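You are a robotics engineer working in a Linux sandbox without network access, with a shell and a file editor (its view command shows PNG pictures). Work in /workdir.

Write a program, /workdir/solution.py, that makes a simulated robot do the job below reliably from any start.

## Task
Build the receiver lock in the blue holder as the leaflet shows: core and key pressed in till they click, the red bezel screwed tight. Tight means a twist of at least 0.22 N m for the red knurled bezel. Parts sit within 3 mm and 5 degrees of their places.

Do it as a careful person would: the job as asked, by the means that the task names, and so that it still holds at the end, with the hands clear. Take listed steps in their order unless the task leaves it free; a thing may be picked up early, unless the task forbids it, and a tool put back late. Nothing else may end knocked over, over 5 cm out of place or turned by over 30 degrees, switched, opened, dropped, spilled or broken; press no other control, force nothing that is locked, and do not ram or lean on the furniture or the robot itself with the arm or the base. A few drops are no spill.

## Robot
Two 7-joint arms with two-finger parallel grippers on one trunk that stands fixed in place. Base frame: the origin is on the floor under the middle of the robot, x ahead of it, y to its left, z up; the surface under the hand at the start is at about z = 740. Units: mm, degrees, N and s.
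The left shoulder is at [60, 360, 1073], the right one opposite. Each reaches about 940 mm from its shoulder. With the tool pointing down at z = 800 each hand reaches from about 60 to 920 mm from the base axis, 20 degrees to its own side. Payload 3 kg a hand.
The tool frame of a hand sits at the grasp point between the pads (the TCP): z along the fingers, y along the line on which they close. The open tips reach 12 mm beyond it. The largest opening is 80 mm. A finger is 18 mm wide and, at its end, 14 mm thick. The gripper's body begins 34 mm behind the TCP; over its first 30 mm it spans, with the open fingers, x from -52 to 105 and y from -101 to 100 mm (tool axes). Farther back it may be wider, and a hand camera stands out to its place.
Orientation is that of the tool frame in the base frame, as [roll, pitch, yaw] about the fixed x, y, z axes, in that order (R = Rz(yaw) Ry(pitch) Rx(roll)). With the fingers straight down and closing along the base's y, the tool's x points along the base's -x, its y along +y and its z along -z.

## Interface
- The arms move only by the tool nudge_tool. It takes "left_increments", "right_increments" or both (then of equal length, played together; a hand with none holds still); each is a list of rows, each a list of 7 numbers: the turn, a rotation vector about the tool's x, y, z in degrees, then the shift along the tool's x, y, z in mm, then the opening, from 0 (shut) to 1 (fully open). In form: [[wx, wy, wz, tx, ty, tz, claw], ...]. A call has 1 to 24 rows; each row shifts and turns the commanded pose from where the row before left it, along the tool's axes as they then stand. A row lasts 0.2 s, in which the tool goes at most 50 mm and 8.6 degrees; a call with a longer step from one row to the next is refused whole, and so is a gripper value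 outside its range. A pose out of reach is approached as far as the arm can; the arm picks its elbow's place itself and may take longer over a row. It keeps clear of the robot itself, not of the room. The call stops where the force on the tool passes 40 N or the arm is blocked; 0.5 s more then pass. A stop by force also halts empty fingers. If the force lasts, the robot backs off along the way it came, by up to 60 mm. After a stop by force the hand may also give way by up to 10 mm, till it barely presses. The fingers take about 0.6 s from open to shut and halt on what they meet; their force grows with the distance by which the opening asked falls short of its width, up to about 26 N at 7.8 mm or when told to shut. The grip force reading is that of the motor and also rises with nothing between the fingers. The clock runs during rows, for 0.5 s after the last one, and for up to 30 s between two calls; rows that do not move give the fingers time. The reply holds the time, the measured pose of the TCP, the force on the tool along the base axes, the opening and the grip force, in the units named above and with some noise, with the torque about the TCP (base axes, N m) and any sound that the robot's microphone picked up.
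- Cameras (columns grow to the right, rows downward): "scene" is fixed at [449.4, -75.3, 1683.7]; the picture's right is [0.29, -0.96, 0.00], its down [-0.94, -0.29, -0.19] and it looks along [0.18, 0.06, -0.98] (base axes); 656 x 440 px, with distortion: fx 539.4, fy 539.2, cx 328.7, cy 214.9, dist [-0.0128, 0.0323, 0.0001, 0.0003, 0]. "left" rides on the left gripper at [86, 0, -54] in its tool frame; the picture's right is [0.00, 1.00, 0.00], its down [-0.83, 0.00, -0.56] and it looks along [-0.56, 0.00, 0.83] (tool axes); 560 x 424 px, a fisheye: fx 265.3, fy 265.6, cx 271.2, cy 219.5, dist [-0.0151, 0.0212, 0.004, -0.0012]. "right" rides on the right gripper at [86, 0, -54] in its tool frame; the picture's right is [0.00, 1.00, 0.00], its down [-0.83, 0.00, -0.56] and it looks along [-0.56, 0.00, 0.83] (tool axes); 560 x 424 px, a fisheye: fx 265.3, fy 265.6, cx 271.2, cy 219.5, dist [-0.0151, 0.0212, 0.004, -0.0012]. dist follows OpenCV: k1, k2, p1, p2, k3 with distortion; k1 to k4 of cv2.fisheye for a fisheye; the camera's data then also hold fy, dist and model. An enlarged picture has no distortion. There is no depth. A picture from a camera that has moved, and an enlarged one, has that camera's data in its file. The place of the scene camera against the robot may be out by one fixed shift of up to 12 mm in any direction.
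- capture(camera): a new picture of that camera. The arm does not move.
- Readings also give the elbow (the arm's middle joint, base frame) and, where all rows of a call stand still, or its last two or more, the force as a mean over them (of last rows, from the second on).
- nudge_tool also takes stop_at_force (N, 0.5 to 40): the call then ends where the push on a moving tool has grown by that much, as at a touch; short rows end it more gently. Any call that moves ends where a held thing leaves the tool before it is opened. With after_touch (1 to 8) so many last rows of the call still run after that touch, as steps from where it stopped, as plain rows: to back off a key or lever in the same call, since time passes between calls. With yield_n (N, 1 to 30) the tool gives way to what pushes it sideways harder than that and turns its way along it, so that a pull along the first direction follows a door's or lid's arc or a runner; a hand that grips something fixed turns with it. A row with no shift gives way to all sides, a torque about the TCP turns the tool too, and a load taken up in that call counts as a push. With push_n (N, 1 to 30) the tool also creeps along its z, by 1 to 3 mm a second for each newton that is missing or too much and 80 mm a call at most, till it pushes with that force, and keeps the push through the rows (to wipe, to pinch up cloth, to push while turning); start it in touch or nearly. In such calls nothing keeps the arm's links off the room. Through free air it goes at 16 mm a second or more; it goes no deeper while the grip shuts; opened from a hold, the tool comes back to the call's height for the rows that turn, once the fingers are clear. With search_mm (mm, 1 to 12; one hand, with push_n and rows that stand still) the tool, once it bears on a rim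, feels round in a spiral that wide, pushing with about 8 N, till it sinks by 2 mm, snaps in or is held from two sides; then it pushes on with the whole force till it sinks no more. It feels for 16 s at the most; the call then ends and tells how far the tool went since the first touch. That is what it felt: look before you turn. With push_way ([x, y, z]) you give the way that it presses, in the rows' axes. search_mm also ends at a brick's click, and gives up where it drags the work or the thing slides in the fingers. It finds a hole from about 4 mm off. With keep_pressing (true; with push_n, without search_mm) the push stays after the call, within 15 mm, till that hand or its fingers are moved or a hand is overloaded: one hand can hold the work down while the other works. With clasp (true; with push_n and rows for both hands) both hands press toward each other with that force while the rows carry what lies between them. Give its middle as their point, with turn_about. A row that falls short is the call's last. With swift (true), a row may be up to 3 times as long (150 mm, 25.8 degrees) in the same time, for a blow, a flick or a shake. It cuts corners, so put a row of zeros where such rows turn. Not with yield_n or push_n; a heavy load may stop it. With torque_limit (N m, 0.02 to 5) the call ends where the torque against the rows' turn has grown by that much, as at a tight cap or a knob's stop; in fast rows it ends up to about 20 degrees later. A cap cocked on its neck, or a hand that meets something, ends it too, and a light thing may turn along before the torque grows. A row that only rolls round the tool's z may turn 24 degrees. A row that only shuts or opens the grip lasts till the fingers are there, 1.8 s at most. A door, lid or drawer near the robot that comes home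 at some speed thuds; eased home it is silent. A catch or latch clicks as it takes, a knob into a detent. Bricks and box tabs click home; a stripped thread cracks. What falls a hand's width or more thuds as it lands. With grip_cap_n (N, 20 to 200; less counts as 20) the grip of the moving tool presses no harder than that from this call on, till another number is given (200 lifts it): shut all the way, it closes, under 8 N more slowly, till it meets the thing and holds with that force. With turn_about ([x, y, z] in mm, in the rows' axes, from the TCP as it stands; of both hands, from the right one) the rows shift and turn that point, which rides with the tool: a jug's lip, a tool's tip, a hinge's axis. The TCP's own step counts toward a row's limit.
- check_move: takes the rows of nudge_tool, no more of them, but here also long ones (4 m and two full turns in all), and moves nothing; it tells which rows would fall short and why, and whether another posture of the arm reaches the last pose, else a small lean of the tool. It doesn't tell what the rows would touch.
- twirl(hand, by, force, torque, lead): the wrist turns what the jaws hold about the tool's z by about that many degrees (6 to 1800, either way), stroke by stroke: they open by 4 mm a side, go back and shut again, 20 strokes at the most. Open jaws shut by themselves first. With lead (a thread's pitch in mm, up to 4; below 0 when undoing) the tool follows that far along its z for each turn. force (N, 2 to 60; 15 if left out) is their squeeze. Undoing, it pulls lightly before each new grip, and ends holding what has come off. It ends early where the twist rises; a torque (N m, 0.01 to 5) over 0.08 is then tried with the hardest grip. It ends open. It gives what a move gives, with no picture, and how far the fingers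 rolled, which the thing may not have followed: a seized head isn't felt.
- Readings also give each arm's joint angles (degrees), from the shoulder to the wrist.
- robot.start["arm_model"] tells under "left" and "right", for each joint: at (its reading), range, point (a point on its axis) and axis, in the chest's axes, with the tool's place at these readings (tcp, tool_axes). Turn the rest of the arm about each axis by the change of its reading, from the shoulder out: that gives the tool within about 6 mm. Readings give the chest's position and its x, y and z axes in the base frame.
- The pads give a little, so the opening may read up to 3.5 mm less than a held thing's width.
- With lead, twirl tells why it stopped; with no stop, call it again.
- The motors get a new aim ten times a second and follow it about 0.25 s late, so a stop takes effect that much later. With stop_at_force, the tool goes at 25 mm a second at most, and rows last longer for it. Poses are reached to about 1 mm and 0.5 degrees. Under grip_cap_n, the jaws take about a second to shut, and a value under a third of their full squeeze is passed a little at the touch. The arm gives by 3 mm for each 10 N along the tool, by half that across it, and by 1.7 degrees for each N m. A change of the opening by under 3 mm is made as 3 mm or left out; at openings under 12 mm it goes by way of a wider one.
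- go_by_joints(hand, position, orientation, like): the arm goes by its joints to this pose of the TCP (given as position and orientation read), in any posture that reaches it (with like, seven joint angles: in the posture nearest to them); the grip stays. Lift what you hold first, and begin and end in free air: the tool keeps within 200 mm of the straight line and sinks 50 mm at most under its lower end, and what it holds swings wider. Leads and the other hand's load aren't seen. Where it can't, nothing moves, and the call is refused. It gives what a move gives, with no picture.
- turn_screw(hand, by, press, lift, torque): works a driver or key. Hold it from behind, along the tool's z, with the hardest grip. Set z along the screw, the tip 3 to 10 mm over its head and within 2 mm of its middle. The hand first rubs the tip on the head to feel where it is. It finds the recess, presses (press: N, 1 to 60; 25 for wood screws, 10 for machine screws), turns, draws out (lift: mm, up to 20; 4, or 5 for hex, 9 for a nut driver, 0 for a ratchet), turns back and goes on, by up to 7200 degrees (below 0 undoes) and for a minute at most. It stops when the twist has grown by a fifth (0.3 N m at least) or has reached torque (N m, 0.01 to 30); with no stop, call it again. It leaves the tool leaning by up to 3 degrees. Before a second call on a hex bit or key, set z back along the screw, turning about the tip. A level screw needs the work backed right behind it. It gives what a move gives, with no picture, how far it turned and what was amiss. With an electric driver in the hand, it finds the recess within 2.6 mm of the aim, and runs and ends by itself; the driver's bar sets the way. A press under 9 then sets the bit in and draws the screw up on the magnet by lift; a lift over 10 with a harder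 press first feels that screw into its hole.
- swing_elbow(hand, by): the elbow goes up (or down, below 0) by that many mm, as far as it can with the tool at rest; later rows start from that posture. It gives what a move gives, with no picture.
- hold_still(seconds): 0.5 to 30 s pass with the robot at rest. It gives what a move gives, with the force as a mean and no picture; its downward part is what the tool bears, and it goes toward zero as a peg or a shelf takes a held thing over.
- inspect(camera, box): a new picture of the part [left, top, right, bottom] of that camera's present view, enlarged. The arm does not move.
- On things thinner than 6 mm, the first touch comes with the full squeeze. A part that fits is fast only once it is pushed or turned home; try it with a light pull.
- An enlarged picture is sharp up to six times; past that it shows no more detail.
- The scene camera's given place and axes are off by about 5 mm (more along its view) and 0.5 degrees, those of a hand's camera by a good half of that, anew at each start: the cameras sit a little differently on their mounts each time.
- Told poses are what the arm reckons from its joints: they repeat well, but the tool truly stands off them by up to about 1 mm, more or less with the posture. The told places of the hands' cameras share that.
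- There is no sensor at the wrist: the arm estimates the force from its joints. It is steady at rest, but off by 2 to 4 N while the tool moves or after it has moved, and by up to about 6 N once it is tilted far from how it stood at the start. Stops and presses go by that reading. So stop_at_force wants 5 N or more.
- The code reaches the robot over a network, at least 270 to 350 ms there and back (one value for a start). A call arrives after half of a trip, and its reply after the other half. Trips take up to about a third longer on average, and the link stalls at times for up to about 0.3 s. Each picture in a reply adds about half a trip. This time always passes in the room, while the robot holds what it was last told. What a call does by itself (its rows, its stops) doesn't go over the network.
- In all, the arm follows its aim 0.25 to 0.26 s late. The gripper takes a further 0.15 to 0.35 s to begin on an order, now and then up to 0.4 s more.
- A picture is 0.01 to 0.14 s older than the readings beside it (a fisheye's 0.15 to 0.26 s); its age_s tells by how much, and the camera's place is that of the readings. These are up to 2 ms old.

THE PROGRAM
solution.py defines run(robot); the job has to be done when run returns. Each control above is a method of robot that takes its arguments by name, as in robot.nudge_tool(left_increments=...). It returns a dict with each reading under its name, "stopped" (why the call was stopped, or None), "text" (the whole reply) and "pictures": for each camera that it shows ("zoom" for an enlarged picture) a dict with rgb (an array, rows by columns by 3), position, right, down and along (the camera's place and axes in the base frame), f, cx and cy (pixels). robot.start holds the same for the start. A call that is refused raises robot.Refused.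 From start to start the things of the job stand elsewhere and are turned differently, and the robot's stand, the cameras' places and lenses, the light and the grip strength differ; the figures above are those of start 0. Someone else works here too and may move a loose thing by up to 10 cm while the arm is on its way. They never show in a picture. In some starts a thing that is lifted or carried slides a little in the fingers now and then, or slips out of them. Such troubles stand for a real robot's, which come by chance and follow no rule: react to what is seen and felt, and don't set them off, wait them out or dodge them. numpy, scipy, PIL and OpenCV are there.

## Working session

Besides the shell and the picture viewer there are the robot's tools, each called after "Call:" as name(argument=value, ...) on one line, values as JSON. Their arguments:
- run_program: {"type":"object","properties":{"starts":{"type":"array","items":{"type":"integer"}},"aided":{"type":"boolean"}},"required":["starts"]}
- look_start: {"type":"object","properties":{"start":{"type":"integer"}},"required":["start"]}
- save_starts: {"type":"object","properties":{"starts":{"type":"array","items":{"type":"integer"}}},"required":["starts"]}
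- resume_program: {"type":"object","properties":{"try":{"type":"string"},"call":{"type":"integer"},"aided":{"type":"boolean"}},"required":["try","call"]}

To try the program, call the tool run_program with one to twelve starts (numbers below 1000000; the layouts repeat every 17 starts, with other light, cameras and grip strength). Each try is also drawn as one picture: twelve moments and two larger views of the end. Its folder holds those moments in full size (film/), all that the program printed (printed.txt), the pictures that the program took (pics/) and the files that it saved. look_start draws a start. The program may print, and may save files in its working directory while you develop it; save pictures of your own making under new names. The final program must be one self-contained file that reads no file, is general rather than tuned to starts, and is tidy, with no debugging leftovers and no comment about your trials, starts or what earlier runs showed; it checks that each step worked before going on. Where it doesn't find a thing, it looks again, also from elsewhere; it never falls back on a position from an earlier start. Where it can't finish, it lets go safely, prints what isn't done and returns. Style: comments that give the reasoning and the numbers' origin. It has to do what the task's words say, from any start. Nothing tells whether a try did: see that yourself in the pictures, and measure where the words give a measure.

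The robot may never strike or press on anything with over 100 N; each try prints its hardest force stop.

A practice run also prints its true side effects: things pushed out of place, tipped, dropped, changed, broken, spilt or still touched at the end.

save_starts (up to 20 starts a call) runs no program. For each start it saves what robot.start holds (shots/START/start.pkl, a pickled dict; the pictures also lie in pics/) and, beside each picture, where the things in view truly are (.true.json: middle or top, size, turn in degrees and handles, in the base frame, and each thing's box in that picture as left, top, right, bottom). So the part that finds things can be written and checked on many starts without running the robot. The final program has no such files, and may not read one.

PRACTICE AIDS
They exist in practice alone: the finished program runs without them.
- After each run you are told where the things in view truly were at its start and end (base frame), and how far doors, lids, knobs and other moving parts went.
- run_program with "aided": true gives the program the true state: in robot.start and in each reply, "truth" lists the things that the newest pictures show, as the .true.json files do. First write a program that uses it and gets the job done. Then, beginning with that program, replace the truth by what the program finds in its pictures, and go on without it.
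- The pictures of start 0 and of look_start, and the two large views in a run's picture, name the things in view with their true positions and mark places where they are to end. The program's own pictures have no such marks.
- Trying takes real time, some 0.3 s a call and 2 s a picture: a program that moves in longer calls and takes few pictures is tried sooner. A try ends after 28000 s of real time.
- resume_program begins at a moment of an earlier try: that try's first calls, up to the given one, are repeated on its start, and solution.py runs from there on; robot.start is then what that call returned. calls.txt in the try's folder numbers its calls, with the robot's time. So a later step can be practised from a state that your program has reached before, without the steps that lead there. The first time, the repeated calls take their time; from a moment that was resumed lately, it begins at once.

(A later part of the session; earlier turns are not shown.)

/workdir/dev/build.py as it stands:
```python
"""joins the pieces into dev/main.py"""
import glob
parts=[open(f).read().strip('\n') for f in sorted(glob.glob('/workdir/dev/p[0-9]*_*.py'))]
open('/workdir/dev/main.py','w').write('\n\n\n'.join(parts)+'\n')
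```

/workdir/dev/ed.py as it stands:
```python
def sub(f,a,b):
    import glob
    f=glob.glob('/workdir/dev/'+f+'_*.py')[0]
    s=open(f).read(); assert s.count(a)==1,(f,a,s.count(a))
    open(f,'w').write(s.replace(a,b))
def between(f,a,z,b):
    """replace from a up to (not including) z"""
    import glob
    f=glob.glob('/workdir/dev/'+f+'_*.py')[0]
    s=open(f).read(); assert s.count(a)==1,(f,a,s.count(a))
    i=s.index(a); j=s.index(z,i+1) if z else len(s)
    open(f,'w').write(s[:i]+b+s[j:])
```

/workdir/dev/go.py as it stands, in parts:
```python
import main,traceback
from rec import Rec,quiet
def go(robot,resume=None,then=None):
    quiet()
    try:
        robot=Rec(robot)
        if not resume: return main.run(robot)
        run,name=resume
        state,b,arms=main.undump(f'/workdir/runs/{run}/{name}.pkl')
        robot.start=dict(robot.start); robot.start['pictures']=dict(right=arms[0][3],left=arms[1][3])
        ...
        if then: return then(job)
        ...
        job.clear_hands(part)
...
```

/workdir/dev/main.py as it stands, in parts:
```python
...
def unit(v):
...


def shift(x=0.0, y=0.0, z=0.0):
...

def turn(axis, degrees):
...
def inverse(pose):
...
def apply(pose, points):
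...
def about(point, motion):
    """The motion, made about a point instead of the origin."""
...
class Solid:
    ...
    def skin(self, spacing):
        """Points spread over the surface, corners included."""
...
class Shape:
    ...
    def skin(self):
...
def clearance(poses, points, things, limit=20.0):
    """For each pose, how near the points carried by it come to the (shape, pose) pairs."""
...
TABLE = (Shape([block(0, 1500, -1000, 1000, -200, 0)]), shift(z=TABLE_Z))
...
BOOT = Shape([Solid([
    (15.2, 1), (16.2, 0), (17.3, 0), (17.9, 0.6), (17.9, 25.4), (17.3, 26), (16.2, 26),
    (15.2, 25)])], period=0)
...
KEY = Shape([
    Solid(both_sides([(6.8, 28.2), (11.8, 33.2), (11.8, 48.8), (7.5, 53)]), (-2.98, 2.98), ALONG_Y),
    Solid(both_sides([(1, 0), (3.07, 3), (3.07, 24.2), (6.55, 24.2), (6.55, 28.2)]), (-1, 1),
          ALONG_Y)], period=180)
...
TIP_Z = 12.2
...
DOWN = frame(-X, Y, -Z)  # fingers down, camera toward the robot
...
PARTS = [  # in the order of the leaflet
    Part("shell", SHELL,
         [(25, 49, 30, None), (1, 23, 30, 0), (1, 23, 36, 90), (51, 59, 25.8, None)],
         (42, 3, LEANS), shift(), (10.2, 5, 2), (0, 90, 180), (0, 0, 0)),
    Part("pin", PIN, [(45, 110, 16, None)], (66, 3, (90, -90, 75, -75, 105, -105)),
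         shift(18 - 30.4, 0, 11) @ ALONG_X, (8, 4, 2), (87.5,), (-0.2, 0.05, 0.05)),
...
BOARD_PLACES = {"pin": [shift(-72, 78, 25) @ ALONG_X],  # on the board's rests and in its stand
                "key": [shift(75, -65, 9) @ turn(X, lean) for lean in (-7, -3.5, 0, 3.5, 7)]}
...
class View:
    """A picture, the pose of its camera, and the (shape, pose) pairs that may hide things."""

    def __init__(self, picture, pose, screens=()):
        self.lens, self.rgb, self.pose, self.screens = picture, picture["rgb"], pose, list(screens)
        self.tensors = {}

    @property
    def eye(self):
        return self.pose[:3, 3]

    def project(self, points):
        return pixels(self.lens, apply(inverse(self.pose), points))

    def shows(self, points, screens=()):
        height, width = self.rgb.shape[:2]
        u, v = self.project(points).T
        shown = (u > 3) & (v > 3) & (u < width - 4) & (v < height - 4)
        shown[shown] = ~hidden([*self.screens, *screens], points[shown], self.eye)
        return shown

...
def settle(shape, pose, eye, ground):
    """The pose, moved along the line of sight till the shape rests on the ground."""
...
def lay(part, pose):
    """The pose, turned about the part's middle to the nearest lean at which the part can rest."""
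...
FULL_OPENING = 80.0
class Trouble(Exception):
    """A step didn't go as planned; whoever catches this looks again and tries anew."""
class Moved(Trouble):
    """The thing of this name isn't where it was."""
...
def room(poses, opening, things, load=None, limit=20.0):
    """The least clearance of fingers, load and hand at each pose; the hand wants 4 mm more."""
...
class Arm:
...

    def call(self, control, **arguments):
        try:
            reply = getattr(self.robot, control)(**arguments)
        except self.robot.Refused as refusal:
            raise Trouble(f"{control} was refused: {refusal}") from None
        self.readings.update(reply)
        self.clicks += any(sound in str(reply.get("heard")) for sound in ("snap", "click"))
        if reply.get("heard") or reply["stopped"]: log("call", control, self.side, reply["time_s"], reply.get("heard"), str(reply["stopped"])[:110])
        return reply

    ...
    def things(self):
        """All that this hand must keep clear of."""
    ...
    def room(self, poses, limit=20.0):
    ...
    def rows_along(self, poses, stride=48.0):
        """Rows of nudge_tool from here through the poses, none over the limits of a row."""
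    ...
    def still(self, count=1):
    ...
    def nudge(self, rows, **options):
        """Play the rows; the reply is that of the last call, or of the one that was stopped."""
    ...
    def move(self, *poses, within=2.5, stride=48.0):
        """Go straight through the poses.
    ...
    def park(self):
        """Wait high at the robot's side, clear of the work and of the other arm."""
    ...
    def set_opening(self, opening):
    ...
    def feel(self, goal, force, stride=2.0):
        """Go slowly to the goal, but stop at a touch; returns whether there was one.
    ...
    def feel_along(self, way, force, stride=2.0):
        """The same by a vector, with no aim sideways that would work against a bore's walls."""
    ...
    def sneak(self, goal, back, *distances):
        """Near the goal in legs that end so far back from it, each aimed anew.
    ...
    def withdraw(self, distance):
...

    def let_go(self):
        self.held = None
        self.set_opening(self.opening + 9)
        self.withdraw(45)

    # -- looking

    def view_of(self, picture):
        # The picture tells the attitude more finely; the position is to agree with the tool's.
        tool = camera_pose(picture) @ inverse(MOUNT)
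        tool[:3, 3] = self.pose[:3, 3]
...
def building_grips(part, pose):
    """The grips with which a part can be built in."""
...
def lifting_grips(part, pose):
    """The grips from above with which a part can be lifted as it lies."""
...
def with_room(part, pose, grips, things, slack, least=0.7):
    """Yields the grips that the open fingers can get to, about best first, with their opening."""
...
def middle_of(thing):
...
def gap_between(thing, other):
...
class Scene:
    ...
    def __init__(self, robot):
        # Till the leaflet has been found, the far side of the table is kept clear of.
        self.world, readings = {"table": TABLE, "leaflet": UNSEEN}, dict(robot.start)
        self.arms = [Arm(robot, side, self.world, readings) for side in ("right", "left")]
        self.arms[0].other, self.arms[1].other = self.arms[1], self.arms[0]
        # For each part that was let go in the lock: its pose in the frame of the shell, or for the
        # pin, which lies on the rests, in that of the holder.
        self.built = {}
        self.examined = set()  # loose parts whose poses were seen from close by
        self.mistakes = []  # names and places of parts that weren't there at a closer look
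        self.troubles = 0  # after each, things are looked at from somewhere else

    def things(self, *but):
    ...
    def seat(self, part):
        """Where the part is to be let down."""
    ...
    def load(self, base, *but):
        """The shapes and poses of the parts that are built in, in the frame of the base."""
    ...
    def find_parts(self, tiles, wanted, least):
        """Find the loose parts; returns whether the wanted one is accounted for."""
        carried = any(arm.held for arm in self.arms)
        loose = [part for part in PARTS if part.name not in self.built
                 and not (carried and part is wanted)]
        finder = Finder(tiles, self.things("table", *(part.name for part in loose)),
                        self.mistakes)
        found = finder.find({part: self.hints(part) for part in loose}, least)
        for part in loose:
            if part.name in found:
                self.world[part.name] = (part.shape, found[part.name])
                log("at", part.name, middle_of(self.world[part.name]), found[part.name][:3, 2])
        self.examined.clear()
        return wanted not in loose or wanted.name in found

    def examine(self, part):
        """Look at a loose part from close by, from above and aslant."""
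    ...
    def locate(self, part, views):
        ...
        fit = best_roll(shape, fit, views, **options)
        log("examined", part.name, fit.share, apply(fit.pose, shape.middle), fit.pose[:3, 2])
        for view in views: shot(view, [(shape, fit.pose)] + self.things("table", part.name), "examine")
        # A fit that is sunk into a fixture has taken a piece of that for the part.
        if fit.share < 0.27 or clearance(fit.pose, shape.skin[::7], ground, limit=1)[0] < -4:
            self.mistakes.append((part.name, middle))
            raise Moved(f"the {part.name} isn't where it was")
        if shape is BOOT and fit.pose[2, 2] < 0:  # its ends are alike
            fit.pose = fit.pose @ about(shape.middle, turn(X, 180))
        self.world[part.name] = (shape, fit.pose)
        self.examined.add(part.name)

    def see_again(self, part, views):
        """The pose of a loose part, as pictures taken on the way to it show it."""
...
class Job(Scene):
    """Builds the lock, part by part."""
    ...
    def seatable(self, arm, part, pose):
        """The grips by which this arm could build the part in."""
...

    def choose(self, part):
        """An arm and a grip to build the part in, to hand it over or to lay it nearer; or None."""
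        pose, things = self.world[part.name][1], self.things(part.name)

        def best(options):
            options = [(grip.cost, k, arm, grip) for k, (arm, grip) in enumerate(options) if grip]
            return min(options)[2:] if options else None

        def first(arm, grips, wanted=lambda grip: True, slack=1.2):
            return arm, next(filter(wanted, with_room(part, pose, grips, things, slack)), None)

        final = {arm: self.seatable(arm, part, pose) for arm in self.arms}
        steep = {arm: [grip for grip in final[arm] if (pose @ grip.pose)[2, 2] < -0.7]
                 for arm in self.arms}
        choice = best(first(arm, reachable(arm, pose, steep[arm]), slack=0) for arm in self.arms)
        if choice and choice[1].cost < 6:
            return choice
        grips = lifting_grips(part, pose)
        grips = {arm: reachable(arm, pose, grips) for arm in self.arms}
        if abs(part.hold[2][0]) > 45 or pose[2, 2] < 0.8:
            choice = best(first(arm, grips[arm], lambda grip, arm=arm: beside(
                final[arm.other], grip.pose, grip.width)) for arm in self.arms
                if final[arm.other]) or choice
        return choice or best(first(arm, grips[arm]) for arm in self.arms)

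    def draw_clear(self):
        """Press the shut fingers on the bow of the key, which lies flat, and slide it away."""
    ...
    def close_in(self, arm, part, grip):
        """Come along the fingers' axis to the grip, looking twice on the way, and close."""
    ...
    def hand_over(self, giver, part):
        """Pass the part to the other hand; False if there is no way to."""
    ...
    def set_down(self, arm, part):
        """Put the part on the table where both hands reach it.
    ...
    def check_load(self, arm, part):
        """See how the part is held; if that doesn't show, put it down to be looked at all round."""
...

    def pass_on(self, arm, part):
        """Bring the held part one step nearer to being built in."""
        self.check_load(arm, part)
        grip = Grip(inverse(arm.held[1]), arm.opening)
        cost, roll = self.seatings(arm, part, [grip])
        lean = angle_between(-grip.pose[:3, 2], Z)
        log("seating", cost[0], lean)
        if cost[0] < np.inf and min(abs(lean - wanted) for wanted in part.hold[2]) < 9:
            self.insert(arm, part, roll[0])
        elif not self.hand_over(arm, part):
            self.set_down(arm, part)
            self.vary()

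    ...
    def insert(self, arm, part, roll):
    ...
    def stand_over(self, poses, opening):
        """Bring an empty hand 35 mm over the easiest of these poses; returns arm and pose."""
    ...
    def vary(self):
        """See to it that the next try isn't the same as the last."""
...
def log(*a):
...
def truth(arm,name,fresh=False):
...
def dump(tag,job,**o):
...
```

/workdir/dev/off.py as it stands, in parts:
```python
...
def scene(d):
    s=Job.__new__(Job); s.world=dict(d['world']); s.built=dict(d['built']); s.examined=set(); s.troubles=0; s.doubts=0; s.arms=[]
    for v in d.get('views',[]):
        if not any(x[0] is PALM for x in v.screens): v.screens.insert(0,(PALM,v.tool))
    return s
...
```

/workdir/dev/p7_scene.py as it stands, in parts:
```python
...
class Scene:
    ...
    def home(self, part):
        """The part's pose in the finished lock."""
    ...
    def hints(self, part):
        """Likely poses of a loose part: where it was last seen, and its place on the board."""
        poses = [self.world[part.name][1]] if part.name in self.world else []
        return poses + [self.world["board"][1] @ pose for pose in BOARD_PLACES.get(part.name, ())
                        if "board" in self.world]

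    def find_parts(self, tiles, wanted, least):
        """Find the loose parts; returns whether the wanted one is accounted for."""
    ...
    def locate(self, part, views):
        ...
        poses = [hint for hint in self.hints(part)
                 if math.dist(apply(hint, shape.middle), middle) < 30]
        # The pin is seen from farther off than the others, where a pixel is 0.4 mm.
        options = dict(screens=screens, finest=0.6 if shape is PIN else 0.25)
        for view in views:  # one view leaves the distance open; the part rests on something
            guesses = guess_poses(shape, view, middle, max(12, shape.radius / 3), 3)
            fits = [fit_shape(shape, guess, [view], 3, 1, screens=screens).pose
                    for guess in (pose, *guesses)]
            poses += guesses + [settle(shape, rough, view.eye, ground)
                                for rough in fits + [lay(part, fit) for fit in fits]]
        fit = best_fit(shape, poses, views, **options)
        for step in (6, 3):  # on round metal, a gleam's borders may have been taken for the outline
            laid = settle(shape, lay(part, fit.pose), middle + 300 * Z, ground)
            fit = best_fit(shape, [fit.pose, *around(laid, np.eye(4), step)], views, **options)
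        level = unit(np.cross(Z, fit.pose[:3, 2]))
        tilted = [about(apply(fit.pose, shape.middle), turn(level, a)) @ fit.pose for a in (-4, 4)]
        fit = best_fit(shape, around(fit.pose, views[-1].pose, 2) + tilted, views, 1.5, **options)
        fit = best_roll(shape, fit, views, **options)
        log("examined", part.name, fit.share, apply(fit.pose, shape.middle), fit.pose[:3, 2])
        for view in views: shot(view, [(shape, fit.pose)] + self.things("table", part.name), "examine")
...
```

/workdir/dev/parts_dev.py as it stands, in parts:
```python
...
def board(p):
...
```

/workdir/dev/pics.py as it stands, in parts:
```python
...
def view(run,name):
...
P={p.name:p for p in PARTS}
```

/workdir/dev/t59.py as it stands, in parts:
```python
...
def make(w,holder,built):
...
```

View /tmp/m.png

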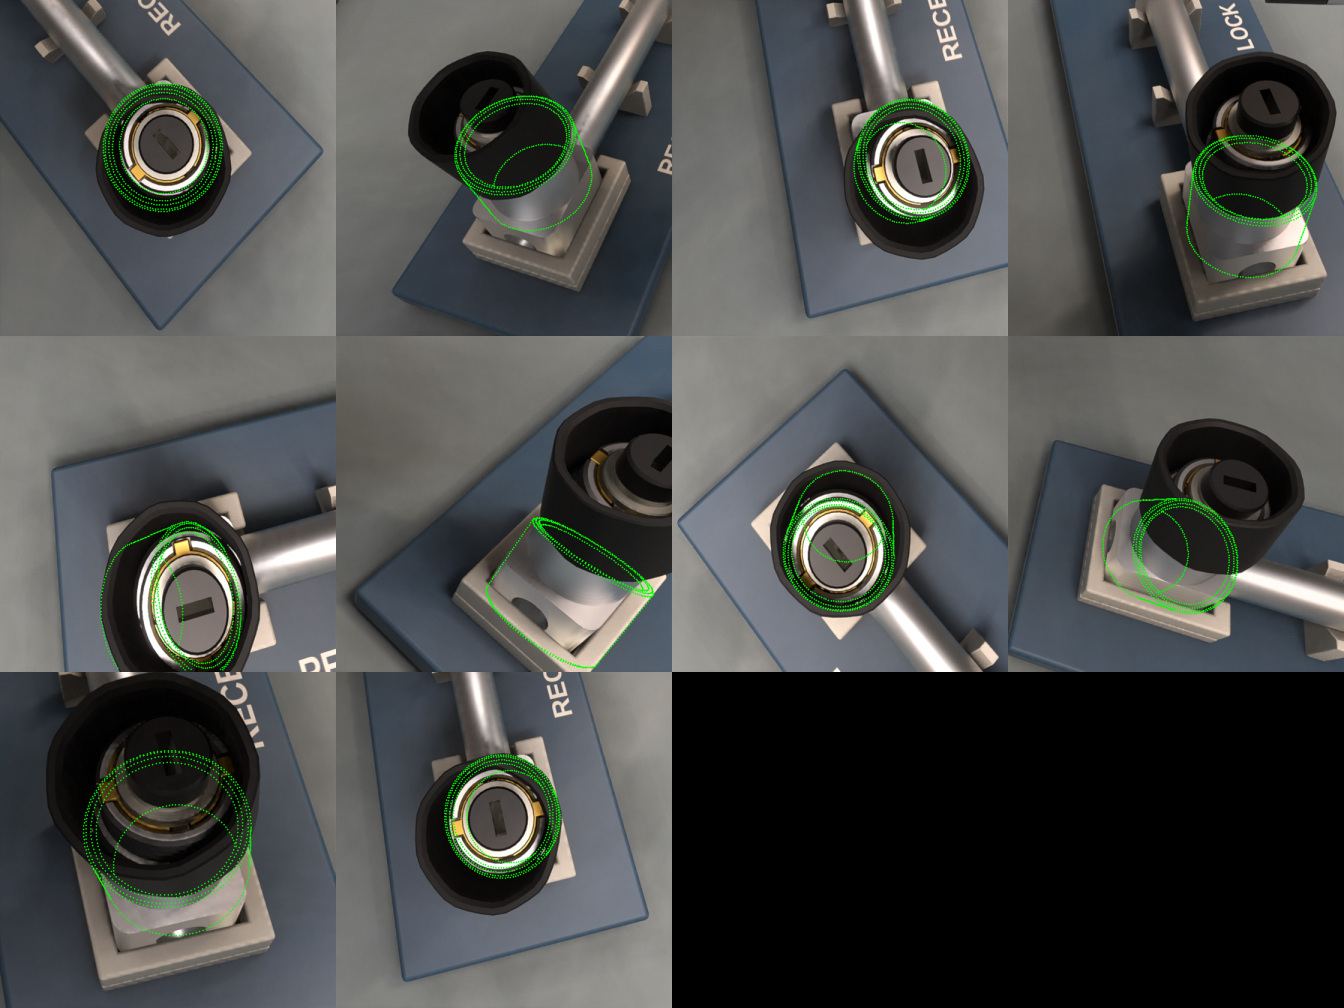

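```bash
cd /workdir/dev; sed -n '/def locate/,/def see_again/p' p7_scene.py | grep -n -E "log|dump|shot"; python3 - <<'E'
from ed import *
sub('p7', '''        """Likely poses of a loose part: where it was last seen, and its place on the board."""
        poses = [self.world[part.name][1]] if part.name in self.world else []
''', '''        """Likely poses of a loose part: where it was last seen, and its place on the board."""
        poses = [self.world[part.name][1]] if part.name in self.world else []
        if part.shape is BOOT and "core" in self.built:  # or cocked on the shell's shoulder
            poses += [self.home(part) @ turn(Z, bearing) @ shift(15, 0, 26) @ turn(Y, -16)
                      @ shift(-16) for bearing in range(0, 360, 60)]
''')
sub('p7', '''            poses += guesses + [settle(shape, rough, view.eye, ground)
                                for rough in fits + [lay(part, fit) for fit in fits]]
''', '''            poses += guesses + [settle(shape, rough, view.eye, ground)
                                for rough in fits + [lay(part, fit) for fit in fits]]
            poses += [settle(shape, rough, view.eye, [TABLE, *screens]) for rough in fits]
''')
E
python3 build.py; python3 t63.py c
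```

```text
9:                log("near", name, fit.share, fit.length, fit.pose[:3, 3] - self.world[name][1][:3, 3])
31:        log("examined", part.name, fit.share, apply(fit.pose, shape.middle), fit.pose[:3, 2])
32:        for view in views: shot(view, [(shape, fit.pose)] + self.things("table", part.name), "examine")
0.5790686754277445 [626.28 -82.54 736.86]
('319', '321') 0.44861581646639376 [-1.16  2.74 20.18] [-0.13  0.15  0.98] 11.217420297070346 3.624847650527954
('left', np.float64(0.0070027850677145875), 45.8, array([[-0.88, -0.47,  0.  ,  0.  ],
       [-0.47,  0.88,  0.  ,  0.  ],
       [ 0.  ,  0.  , -1.  , 24.  ],
       [ 0.  ,  0.  ,  0.  ,  1.  ]]))
0.6030090941137586 [626.23 -82.57 735.64]
('329', '331') 0.634474591999555 [-1.75  2.16 21.31] [-0.13  0.16  0.98] 11.933626220250472 3.099602460861206
('left', np.float64(0.005611785695945653), 45.8, array([[ 0.54, -0.84,  0.  ,  0.  ],
       [-0.84, -0.54,  0.  ,  0.  ],
       [ 0.  ,  0.  , -1.  , 24.  ],
       [ 0.  ,  0.  ,  0.  ,  1.  ]]))
0.7066495978613533 [624.93 -78.72 736.72]
('339', '341') 0.544713142406987 [-1.12  1.7  20.73] [-0.17  0.17  0.97] 13.924366301868165 2.928265333175659
('left', np.float64(0.005888418921186212), 45.8, array([[ 0.7 , -0.71,  0.  ,  0.  ],
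       [-0.71, -0.7 ,  0.  ,  0.  ],
       [ 0.  ,  0.  , -1.  , 24.  ],
       [ 0.  ,  0.  ,  0.  ,  1.  ]]))
0.5403693380770681 [621.46 -79.41 737.98]
('358', '360') 0.4925133622777521 [-0.79  3.51 18.2 ] [-0.13  0.16  0.98] 11.683065192084852 4.5497002601623535
('left', np.float64(0.004504739126314007), 45.8, array([[ 0.59, -0.81,  0.  ,  0.  ],
       [-0.81, -0.59,  0.  ,  0.  ],
       [ 0.  ,  0.  , -1.  , 24.  ],
       [ 0.  ,  0.  ,  0.  ,  1.  ]]))
0.459242224885842 [626.8  -82.21 739.41]
('373', '375') 0.6307603621966578 [-2.54  2.4  17.06] [-0.13  0.16  0.98] 11.81996016133784 4.572469711303711
('left', np.float64(0.0046171035546770794), 45.8, array([[ 0.6, -0.8,  0. ,  0. ],
       [-0.8, -0.6,  0. ,  0. ],
       [ 0. ,  0. , -1. , 24. ],
       [ 0. ,  0. ,  0. ,  1. ]]))
```

View /tmp/m.png

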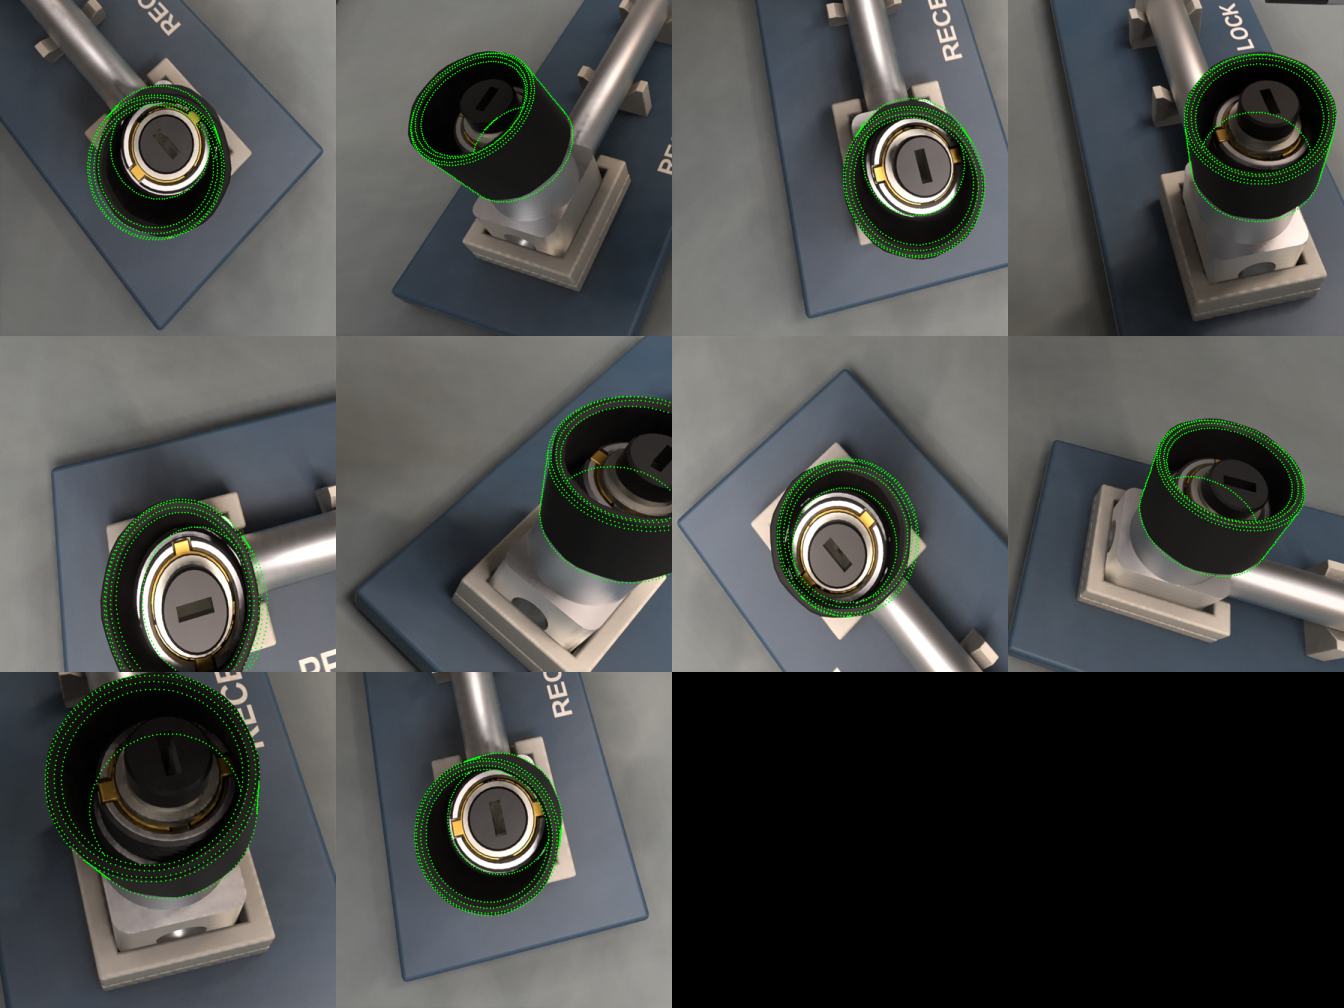

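```bash
cd /workdir/dev; python3 - <<'E'
from ed import *
sub('p7','turn(Y, -16)\n                      @ shift(-16)','turn(Y, -12)\n                      @ shift(-15)')
E
python3 build.py; cat > t64.py <<'E'
from t59 import *
rng=np.random.default_rng(int(sys.argv[1])); out=[]
B=shift(665,155,740)@turn(Z,-90); H=shift(613,-129,740)@turn(Z,78)
for name in sys.argv[2:]:
    part=P[name]; k=PARTS.index(part); res=[]
    for n in range(24):
        w=dict(board=B,leaflet=shift(912,-11,740))
        j=make(w,H,[p.name for p in PARTS[:k]])
        if name=='shell': j.world.pop('shell')
        if name!='key': j.world['key']=(KEY,B@BOARD_PLACES['key'][2])
        onboard=n%3>0
        def place(p,stance,base,rx,ry,z):
            while True:
                q=base@shift(rng.uniform(-rx,rx),rng.uniform(-ry,ry))@turn(Z,rng.uniform(0,360))@turn(X,stance)@turn(Z,0 if p.name=='key' else rng.choice([0,90]) if p.name=='shell' else rng.uniform(-40,40))@shift(*-p.shape.middle)
                q=shift(z=z+0.1-apply(q,p.shape.skin)[:,2].min())@q
                if clearance(shift(z=0.6)@q,p.shape.skin[::3],j.things(),limit=1)[0]>0.2: return q
        for p in PARTS[k+1:-1]:
            if p.name!='pin': j.world[p.name]=(p.shape,place(p,0,B,100,90,749))
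        st=part.stances[1] if len(part.stances)==3 and rng.random()<0.8 else part.stances[0]
        base,rx,ry,z=(B,105,95,749) if onboard else (H,95,38,755)
        while True:
            q=place(part,st,base,rx,ry,z)
            way=turn(Z,rng.uniform(0,360))[:3,0] if st in(0,180) or name in('key',) else unit(np.cross(Z,q[:3,2]))
            qs=np.array([shift(*(s*way))@q for s in np.arange(0,60,0.7)])
            g=clearance(shift(z=0.6)@qs,part.shape.skin[::3],j.things(),limit=1)
            hit=np.flatnonzero(g<0.2)
            if len(hit) and hit[0]>0: q=qs[hit[0]-1]; break
        grips=lifting_grips(part,q)+[g for g in building_grips(part,q) if (q@g.pose)[2,2]<-0.7]
        ok=lambda *but: next(with_room(part,q,grips,j.things(*but),1.2),None) is not None
        loose=[p.name for p in PARTS[k+1:] if p.name in j.world]
        r='.' if ok() else 'n' if onboard and ok(*loose) else 'B' if onboard else 'H'
        res.append(r)
        if r!='.': out.append((name,r,q,{a:b[1] for a,b in j.world.items()},list(j.built)))
    print(name,''.join(res),flush=True)
pickle.dump(out,open(f'/tmp/mc{sys.argv[1]}.pkl','wb'))
E
(timeout 560 python3 t64.py 1 plunger barrel core > /tmp/a.txt 2>&1 & timeout 560 python3 t64.py 2 key boot bezel shell > /tmp/b.txt 2>&1; wait); cat /tmp/a.txt /tmp/b.txt
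```

```text
plunger ...H.............n...H.n
barrel H...........HB.H......n.
core ............Hn...BH..H.B
key H..H..H..H.B..BH..HB....
boot ...............H..H.....
bezel ...............H........
shell ...H....................
```

```bash
cd /workdir/dev; sed -n '/def draw_clear/,/def close_in/p;/def pick_up/,/def hand_over/p;/def recover/,/^def run/p' p8_job.py; grep -n "def clearance" -A22 p1_geometry.py; cat p9_dev.py
```

```text
    def draw_clear(self):
        """Press the shut fingers on the bow of the key, which lies flat, and slide it away."""
        pose = self.world["key"][1]
        ways = np.array([turn(Z, bearing) @ shift(25) @ turn(Z, -bearing)
                         for bearing in range(0, 360, 20)])
        free = clearance(ways, apply(pose, KEY.skin[::4]), self.things("table", "key"), limit=40)
        over = shift(*(apply(pose, 41 * Z) + (TIP_Z + 6) * Z))  # 3 mm over the middle of the bow
        arm, start = self.stand_over([over @ turn(Z, yaw) @ DOWN for yaw in range(0, 360, 20)], 0)
        arm.sneak(start, Z, 8, 0)
        arm.nudge(arm.still(6) + arm.rows_along([ways[free.argmax()] @ arm.pose], 2), push_n=6)
        log("drawn", (arm.pose - start)[:3, 3], ways[free.argmax()][:3, 3], arm.force)
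        self.world["key"] = (KEY, ways[free.argmax()] @ pose)
        arm.withdraw(45)
        arm.set_opening(FULL_OPENING)

    def close_in(self, arm, part, grip):
    def pick_up(self, part):
        for other in PARTS:  # the fingers may have to pass close by the neighbours
            if other.name in set(self.world) - set(self.built) - self.examined - {part.name} \
                    and gap_between(self.world[part.name], self.world[other.name]) < 22:
                with suppress(Moved):
                    self.examine(other)
        pose, choice = self.world[part.name][1], self.choose(part)
        if not choice:
            if part.shape is KEY and abs(pose[2, 1]) > 0.9:
                self.draw_clear()
            elif self.troubles % 3 == 2:  # something else may have been taken for it
                self.mistakes.append((part.name, middle_of(self.world[part.name])))
                raise Moved(f"this may not be the {part.name}")
            raise Trouble(f"the fingers had no room to take the {part.name}")
        arm, grip = choice
        log("pick", part.name, arm.side, grip.cost, grip.opening, grip.pose[:3, 3], grip.pose[:3, 2])
        arm.other.park()
        self.close_in(arm, part, grip)
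        up = pose[:3, 2] if pose[2, 2] > 0.99 else Z  # the key has to be drawn along its slot
        if arm.feel_along(30 * up, 15, stride=5):
            self.world[part.name] = (part.shape, arm.pose @ arm.held[1])
            arm.let_go()
            raise Trouble(f"the {part.name} is caught")

    def hand_over(self, giver, part):
    def recover(self, part):
        """Get clear after a trouble, and note what has left the fingers."""
        self.vary()
        for arm in sorted(self.arms, key=lambda arm: bool(arm.held)):
            if arm.held and not arm.is_gripping:
                if math.dist((arm.pose @ arm.held[1])[:2, 3], self.seat(part)[:2, 3]) < 10:
                    self.put_in(part, self.seat(part))  # it may have fallen into its place
                arm.held = None
            if arm.room(arm.pose)[0] < 12:
                arm.feel(arm.pose @ shift(z=-40), 20, stride=5)

    def build(self, part):
        """Take the steps that the part's state calls for till it is built in, or give up."""
        limit, stale = self.troubles + 14, "holder" not in self.world
        for arm in self.arms:
            arm.whim = 0 * X
        for _ in range(80):
            carrier = next((arm for arm in self.arms if arm.held), None)
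            try:
                for arm in self.arms:
                    if arm.mount is MOUNT:
                        arm.calibrate()
                if stale or not (carrier or part.name in self.world):
                    self.survey(part)
                    stale = False
                elif carrier:
                    self.pass_on(carrier, part)
                elif part.name in self.built:
                    self.review(self.builder, part)
                elif part.name not in self.examined:
                    self.examine(part)
                elif self.advance(part):
                    return True
            except (Trouble, LookupError, ValueError) as trouble:  # these too: nothing left to fit
                print(f"{part.name}: {trouble}")
                if not isinstance(trouble, Trouble): log(__import__("traceback").format_exc())
                log("TROUBLE", truth(self.arms[0], part.name, True))
                stale = stale or isinstance(trouble, Moved)
                with suppress(Trouble):
                    self.recover(part)
            if self.troubles >= limit:
                break
        return False

    def clear_hands(self, part):
        """Put down what is still held and take both hands out of the way."""
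        for arm in self.arms:
            for _ in range(4):
                try:
                    if arm.held:
                        self.set_down(arm, part)
                    arm.park()
                    break
                except Trouble:
                    with suppress(Trouble):
                        self.recover(part)


def run(robot):
364:def clearance(poses, points, things, limit=20.0):
365-    """For each pose, how near the points carried by it come to the (shape, pose) pairs."""
366-    poses = np.reshape(poses, (-1, 4, 4))
367-    nearest = np.full(len(poses), limit, float)
368-    middle = points.mean(axis=0)
369-    radius = np.linalg.norm(points - middle, axis=1).max()
370-    for shape, pose in things:
371-        relative = inverse(pose) @ poses
372-        centres = relative[:, :3, :3] @ middle + relative[:, :3, 3]
373-        outside = centres - np.clip(centres, shape.low, shape.high)
374-        near = np.flatnonzero(np.linalg.norm(outside, axis=1) < radius + limit)
375-        local = points @ relative[near, :3, :3].transpose(0, 2, 1) + relative[near, None, :3, 3]
376-        close = ((local > shape.low - limit) & (local < shape.high + limit)).all(axis=2)
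377-        if close.any():
378-            np.minimum.at(nearest, near[np.nonzero(close)[0]], shape.distance(local[close]))
379-    return nearest
import time as _time, pickle as _pickle
_T0=_time.time(); _N=[0]
def log(*a):
    print(f"[{_time.time()-_T0:4.0f}]",*[round(float(x),2) if isinstance(x,float) else x for x in a])
def shot(view,items,tag,only=99):
    im=(255*(view.rgb[...,::-1]/255.)**0.7).astype(np.uint8)
    for n,(sh,pose) in enumerate(items[:only]):
        P,T=view.edges_of(sh,pose,[i for i in items if i[0] is not sh])
        for u in view.project(apply(pose,P)): cv2.circle(im,(int(u[0]*16),int(u[1]*16)),10,(0,255,0) if n==0 else (255,160,0),-1,cv2.LINE_AA,4)
    _N[0]+=1; cv2.imwrite(f"s{_N[0]:03d}_{tag}.jpg",im); print(f"    s{_N[0]:03d}_{tag} c{CALLS[0]}")
CALLS=[0]
def truth(arm,name,fresh=False):
    if 'truth' not in arm.readings: return ''
    T=arm.call('capture',camera='scene')['truth'] if fresh else arm.readings['truth']
    return [(t['centre'],t['tilt'],t['yaw']) for t in T if t['name'].endswith(name)]
class _P(_pickle.Pickler):
    def persistent_id(s,o):
        if isinstance(o,Shape):
            for k,v in globals().items():
                if v is o: return ('S',k)
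            if o is TABLE[0]: return ('T',0)
            if o is UNSEEN[0]: return ('U',0)
        if isinstance(o,Part): return ('P',PARTS.index(o))
        if isinstance(o,np.ndarray) and o.ndim==3 and o.dtype==np.uint8:
            return ('I',cv2.imencode('.jpg',o,[1,98,cv2.IMWRITE_JPEG_SAMPLING_FACTOR,cv2.IMWRITE_JPEG_SAMPLING_FACTOR_444])[1].tobytes())
        if isinstance(o,View):
            return ('V',(o.lens,o.pose,o.screens,{k:getattr(o,k) for k in('tool','grey') if hasattr(o,k)}))
class _U(_pickle.Unpickler):
    def persistent_load(s,p):
        k,v=p
        if k=='S': return globals()[v]
        if k=='T': return TABLE[0]
        if k=='U': return UNSEEN[0]
        if k=='P': return PARTS[v]
        if k=='I': return cv2.imdecode(np.frombuffer(v,np.uint8),1)
        if k=='V':
            w=View(*v[:3]); w.__dict__.update(v[3]); return w
_D=[0]
def dump(tag,job,**o):
    _D[0]+=1
    _P(open(f'd{_D[0]:03d}_{tag}.pkl','wb')).dump(dict(world=job.world,built=job.built,shot=_N[0],**o))
def undump(f): return _U(open(f,'rb')).load()
def checkpoint(job,name):
    _P(open(name+'.pkl','wb')).dump(({k:v for k,v in vars(job).items() if k not in('arms','builder')},job.arms.index(job.builder),[(a.mount,a.claw,a.held,a.lens) for a in job.arms])); log('SAVED',name,'calls',CALLS[0])
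```

```bash
cd /workdir/dev; python3 - <<'E'
from ed import *
sub('p5','''    def let_go(self):
        self.held = None
        self.set_opening(self.opening + 9)
        self.withdraw(45)
''','''    def let_go(self):
        """Open the fingers and draw them back, slowly till it is sure that they have come free."""
        self.held, width = None, self.opening
        for play in (9, 12, 15):
            self.set_opening(width + play)
            if self.opening > width + 3 and not self.feel(self.pose @ shift(z=-15), 12, stride=3):
                return self.withdraw(30)
            log("CAUGHT", width, self.opening, self.squeeze, self.force)
        raise Trouble(f"the {self.side} hand doesn't come free")
''')
sub('p5','''    def call(self, control, **arguments):''','''    @property
    def part(self):
        """The part that the fingers hold, or None."""
        return self.held and next(part for part in PARTS if part.shape is self.held[0])

    def call(self, control, **arguments):''')

# scene
sub('p7','''        self.examined = set()  # loose parts whose poses were seen from close by
''','''        self.examined = set()  # loose parts whose poses were seen from close by
        self.doubtful = set()  # parts whose outlines showed only faintly then
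        self.stale = True  # whether things may lie elsewhere than is known
''')
sub('p7','''        carried = any(arm.held for arm in self.arms)
        loose = [part for part in PARTS if part.name not in self.built
                 and not (carried and part is wanted)]
''','''        loose = [part for part in PARTS if part.name not in self.built
                 and all(arm.part is not part for arm in self.arms)]
''')
sub('p7','''            fit.pose = fit.pose @ about(shape.middle, turn(X, 180))
        self.world[part.name] = (shape, fit.pose)
        self.examined.add(part.name)
''','''            fit.pose = fit.pose @ about(shape.middle, turn(X, 180))
        self.world[part.name] = (shape, fit.pose)
        self.examined.add(part.name)
        (self.doubtful.add if fit.share < 0.42 else self.doubtful.discard)(part.name)
''')
sub('p7','''            poses += [settle(shape, rough, view.eye, [TABLE, *screens]) for rough in fits]
''','''            poses += [settle(shape, rough, view.eye, [TABLE, *screens])  # on another part
                      for rough in fits]
''')

# job
sub('p8','''    def choose(self, part):
        """An arm and a grip to build the part in, to hand it over or to lay it nearer; or None."""
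        pose, things = self.world[part.name][1], self.things(part.name)
''','''    def choose(self, part, building=True, but=None):
        """An arm and a grip to build the part in, to hand it over or just to lift it; or None."""
        pose, things = self.world[part.name][1], self.things(part.name, but)
''')
sub('p8','''        final = {arm: self.seatable(arm, part, pose) for arm in self.arms}
''','''        final = {arm: self.seatable(arm, part, pose) if building else [] for arm in self.arms}
''')
between('p8','    def draw_clear(self):','    def close_in(','''    def draw_clear(self, part):
        """Press the shut fingers on a part that is hemmed in, and slide it 20 mm into the open."""
        shape, pose = self.world[part.name]
        skin, things = apply(pose, shape.skin[::3]), self.things(part.name)
        top = skin[skin[:, 2] > skin[:, 2].max() - 1].mean(axis=0)
        ways = np.array([20 * turn(Z, bearing)[:3, 0] for bearing in range(0, 360, 15)])
        ways = [way for way in ways if clearance(
            [shift(*(s * way + 2 * Z)) for s in (0.2, 0.6, 1)], skin, things, limit=1).min() > 0]
        if not ways:
            return
        # The room there is told by a point 25 mm over the ground, which is out of the ground's way.
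        probe = np.array([[*apply(pose, shape.middle)[:2], skin[:, 2].min() + 25]])
        way = max(ways, key=lambda way: clearance(shift(*way), probe, things, 25)[0]
                  + 0.2 * way @ self.arms[0].whim)
        tools = np.array([shift(*top) @ turn(Z, yaw) @ turn(Y, lean) @ DOWN @ shift(0, off, -TIP_Z)
                          for yaw in range(0, 360, 20) for lean in (0, -15, 15, -25, 25)
                          for off in (0, -8, 8)])
        tools = tools[np.minimum(*(room(shift(*step) @ tools, 0, things, limit=2)
                                   for step in (0 * Z, way))) > 1]
        if not len(tools):
            return
        arm, start = self.stand_over(shift(z=4) @ tools, 0)
        arm.sneak(start, Z, 8, 0)
        arm.nudge(arm.still(6) + arm.rows_along([shift(*way) @ arm.pose], 2), push_n=6,
                  push_way=(-arm.pose[2, :3]).tolist())
        log("drawn", (arm.pose - start)[:3, 3], way, arm.force)
        self.world[part.name] = (shape, shift(*way) @ pose)
        arm.feel_along(15 * Z, 20, stride=3)
        arm.withdraw(30)
        arm.set_opening(FULL_OPENING)

''')
between('p8','    def pick_up(self, part):','    def hand_over(','''    def lift(self, part, arm, grip):
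        log("pick", part.name, arm.side, grip.cost, grip.opening, grip.pose[:3, 3], grip.pose[:3, 2])
        axis = self.world[part.name][1][:3, 2]
        self.examined.discard(part.name)
        arm.other.park()
        self.close_in(arm, part, grip)
        up = axis if axis[2] > 0.99 else Z  # the key has to be drawn along its slot
        if arm.feel_along(30 * up, 15, stride=5):
            self.world[part.name] = (part.shape, arm.pose @ arm.held[1])
            arm.let_go()
            raise Trouble(f"the {part.name} is caught")

    def pick_up(self, part):
        """Lift the part or, if the fingers have no room for that, make room."""
        near = [other for other in PARTS if other is not part
                and other.name in set(self.world) - set(self.built)
                and gap_between(self.world[part.name], self.world[other.name]) < 22]
        for other in near:  # the fingers may have to pass close by them
            if other.name not in self.examined:
                with suppress(Moved):
                    self.examine(other)
        if choice := self.choose(part):
            return self.lift(part, *choice)
        for other in near:
            if other.name in self.examined and self.choose(part, False, but=other.name) \\
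                    and (choice := self.choose(other, False)):
                return self.lift(other, *choice)
        if part.name not in self.doubtful:
            self.draw_clear(part)
        elif self.troubles % 3 == 2:  # something else may have been taken for it
            self.mistakes.append((part.name, middle_of(self.world[part.name])))
            raise Moved(f"this may not be the {part.name}")
        raise Trouble(f"the fingers had no room to take the {part.name}")

''')
sub('p8','''    def pass_on(self, arm, part):
        """Bring the held part one step nearer to being built in."""
        self.check_load(arm, part)
''','''    def pass_on(self, arm, wanted):
        """Bring the held part one step nearer to being built in, if its turn has come."""
        part = arm.part
        self.check_load(arm, part)
        if part is not wanted:  # it was in the way
            return self.set_down(arm, part)
''')
sub('p8','''min(abs(lean - wanted) for wanted in part.hold[2])''','''min(abs(lean - fit) for fit in part.hold[2])''')
sub('p8','''                if math.dist((arm.pose @ arm.held[1])[:2, 3], self.seat(part)[:2, 3]) < 10:
''','''                if arm.part is not part:
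                    self.stale = True
                elif math.dist((arm.pose @ arm.held[1])[:2, 3], self.seat(part)[:2, 3]) < 10:
''')
sub('p8','''        limit, stale = self.troubles + 14, "holder" not in self.world
''','''        limit = self.troubles + 14
''')
sub('p8','''                if stale or not (carrier''','''                if self.stale or not (carrier''')
sub('p8','''                    stale = False
''','''                    self.stale = False
''')
sub('p8','''                stale = stale or isinstance(trouble, Moved)
''','''                self.stale |= isinstance(trouble, Moved)
''')
sub('p8','''                        self.set_down(arm, part)
                    arm.park()''','''                        self.set_down(arm, arm.part)
                    arm.park()''')
E
python3 build.py; sed -i 's/s.examined=set();/s.examined=set(); s.doubtful=set();/' off.py
cat > t65.py <<'E'
from t59 import *
class Done(Exception): pass
H=shift(613,-129,740)@turn(Z,78)
for name,r,q,w,built in pickle.load(open(f'/tmp/mc{sys.argv[1]}.pkl','rb')):
    part=P[name]
    j=make({k:v for k,v in w.items() if k!='holder'},H,built); j.world[name]=(part.shape,q)
    j.examined={k for k in j.world}; t=time.time(); steps=[]
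    for a in j.arms:
        a.park=a.set_opening=a.travel=a.sneak=a.feel_along=a.withdraw=lambda *x,**k:None
        a.nudge=lambda rows,**k: steps.append('drag')
    def lift(p,arm,grip):
        steps.append(p.name)
        if p is part: raise Done
        del j.world[p.name]
    j.lift=lift
    for k in range(3):
        j.vary()
        try: j.pick_up(part)
        except Trouble as e: steps.append('x' if 'no room' in str(e) else str(e))
        except Done: break
    print(name,r,(inverse(H) @ np.array([*middle_of((part.shape,q)),1]))[:3].round() if r=='H' else '',steps,round(time.time()-t),flush=True)
E
(timeout 570 python3 t65.py 1 > /tmp/a.txt 2>&1 & timeout 570 python3 t65.py 2 > /tmp/b.txt 2>&1; wait); cat /tmp/a.txt /tmp/b.txt
```

```text
plunger H [-28.  29.  25.] ['drag', 'x', 'plunger'] 51
plunger n  ['drag', 'x', 'plunger'] 34
plunger H [ 94. -57.  25.] ['x', 'x', 'x'] 38
plunger n  ['key', 'plunger'] 56
barrel H [-17.  23.  28.] ['drag', 'x', 'barrel'] 24
barrel H [ 89. -57.  28.] ['x', 'drag', 'x', 'drag', 'x'] 38
barrel B  ['drag', 'x', 'drag', 'x', 'drag', 'x'] 22
barrel H [ 59. -26.  28.] ['drag', 'x', 'drag', 'x', 'barrel'] 31
barrel n  ['drag', 'x', 'barrel'] 38
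core H [ 12. -23.  24.] ['drag', 'x', 'drag', 'x', 'core'] 27
core n  ['x', 'x', 'x'] 13
core B  ['drag', 'x', 'drag', 'x', 'core'] 13
core H [ 73. -16.  24.] ['drag', 'x', 'core'] 17
core H [ 82. -63.  31.] ['x', 'drag', 'x', 'core'] 22
core B  ['drag', 'x', 'core'] 9
key H [74. 18. 18.] ['drag', 'x', 'key'] 45
key H [ 62. -66.  18.] ['x', 'x', 'x'] 25
key H [14. 26. 18.] ['x', 'x', 'x'] 42
key H [42. 28. 18.] ['drag', 'x', 'key'] 20
key B  ['drag', 'x', 'drag', 'x', 'key'] 13
key B  ['drag', 'x', 'drag', 'x', 'drag', 'x'] 32
key H [ 56. -24.  18.] ['drag', 'x', 'drag', 'x', 'key'] 26
key H [ -8. -33.  18.] ['drag', 'x', 'key'] 23
key B  ['drag', 'x', 'key'] 14
boot H [ 12. -31.  33.] ['drag', 'x', 'drag', 'x', 'boot'] 35
boot H [ 81. -22.  33.] ['drag', 'x', 'drag', 'x', 'drag', 'x'] 36
bezel H [ 30. -28.  23.] ['drag', 'x', 'bezel'] 26
shell H [ 89. -15.  33.] ['drag', 'x', 'drag', 'x', 'drag', 'x'] 50
```

```bash
cd /workdir/dev; python3 - <<'E'
from ed import *
between('p8','    def pick_up(self, part):','        if part.name not in self.doubtful:','''    def neighbours(self, part, reach):
        return [other for other in PARTS if other is not part
                and other.name in set(self.world) - set(self.built)
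                and gap_between(self.world[part.name], self.world[other.name]) < reach]

    def pick_up(self, part):
        """Lift the part or, if the fingers have no room for that, make room."""
        for other in self.neighbours(part, 22):  # the fingers may have to pass close by them
            if other.name not in self.examined:
                with suppress(Moved):
                    self.examine(other)
        if choice := self.choose(part):
            return self.lift(part, *choice)
        for other in self.neighbours(part, 45):
            if self.choose(part, False, but=other.name):
                if other.name not in self.examined:
                    self.examine(other)
                if choice := self.choose(other, False):
                    return self.lift(other, *choice)
''')
E
python3 build.py; cat faults.py; cat s.py; cat v.sh
```

```text
"""dev only: spoil the first insertion of some parts, to exercise the recoveries"""
import main,random
def inject(robot):
    rnd=random.Random(sum(robot.start['right_position']))
    todo={'barrel':20}
    todo.update([rnd.choice([('core',25),('key',25),('core',-14),('none',0)])])
    print('FAULTS',todo)
    real=main.Job.insert
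    def insert(self,arm,part,roll):
        a=todo.pop(part.name,0)
        if a: print('FAULT',part.name,a)
        return real(self,arm,part,roll@main.turn(main.Z,a))
    main.Job.insert=insert
"""one line per run, then its troubles"""
import sys,glob,re
for n in sys.argv[1:]:
  for d in sorted(glob.glob(f'/workdir/runs/{n}_start*'),key=lambda d:int(d.split('start')[1])):
    try: L=open(d+'/out.txt').read().splitlines()
    except OSError: continue
    done=any('lock is built' in l for l in L)
    print(d.split('/')[-1],'BUILT' if done else 'FAILED',[l for l in L if l.startswith('[')][-1][:6])
    last=None;k=0
    for i,l in enumerate(L):
        if re.match(r'(shell|pin|plunger|barrel|core|boot|bezel|key): |Traceback|Not built|\w+Error',l) or re.search('SEARCHED|SLID|thud|crack|ROLLED|FAULT ',l):
            l=re.sub(r'^\[ *\d+\]','',l)[:110]
            if l==last: k+=1; continue
            if k: print('      x',k+1); k=0
            print('   ',i+1,l); last=l
    if k: print('      x',k+1)
#!/bin/bash
# compact view of a run's log
cut -c1-${W:-190} runs/$1/out.txt | grep -v '^    s' | grep -v hint | grep -v '] at ' | grep -v swung | grep -v SAVED
```

```bash
cd /workdir/dev; cat > faults3.py <<'E'
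"""dev only: pretend that there is no room (-> drag / move a neighbour) and spoil the boot's first insertion"""
import main,random,numpy as np
from main import *
def inject(robot):
    rnd=random.Random(sum(robot.start['right_position']))
    todo={'plunger':'drag','barrel':rnd.choice(['bezel','boot','core']),'core':'drag'}
    if rnd.random()<0.5: todo['bezel']='key'
    if rnd.random()<0.5: todo[rnd.choice(['shell','boot'])]='drag'
    print('FAULTS',todo)
    pick,choose,neigh,line=Job.pick_up,Job.choose,Job.neighbours,Job.line_up
    def pick_up(self,part):
        what=todo.pop(part.name,None)
        if what:
            print('FAULT ',part.name,what,truth(self.arms[0],part.name,True))
            self.choose=lambda p,building=True,but=None: None if p is part and but is None else choose(self,p,building,but)
            self.neighbours=lambda p,reach:[q for q in PARTS if q.name==what and reach>30]
        try: return pick(self,part)
        finally:
            if what: del self.choose,self.neighbours
    Job.pick_up=pick_up
    spoil=[rnd.choice([2.2,3,-2.2,-3])]
    def line_up(self,arm,part,roll):
        seated=line(self,arm,part,roll)
        if part.name=='boot' and spoil:
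            off=spoil.pop(); print('FAULT boot off',off)
            arm.move(arm.pose@shift(off),within=0.8)
        return seated
    Job.line_up=line_up
E
cat > ../solution.py <<'E'
import sys; sys.path.insert(0,'/workdir/dev')
from go import go
import faults3
def run(robot): faults3.inject(robot); go(robot)
E
python3 -c "import faults3"
```

```text
(no output)
```

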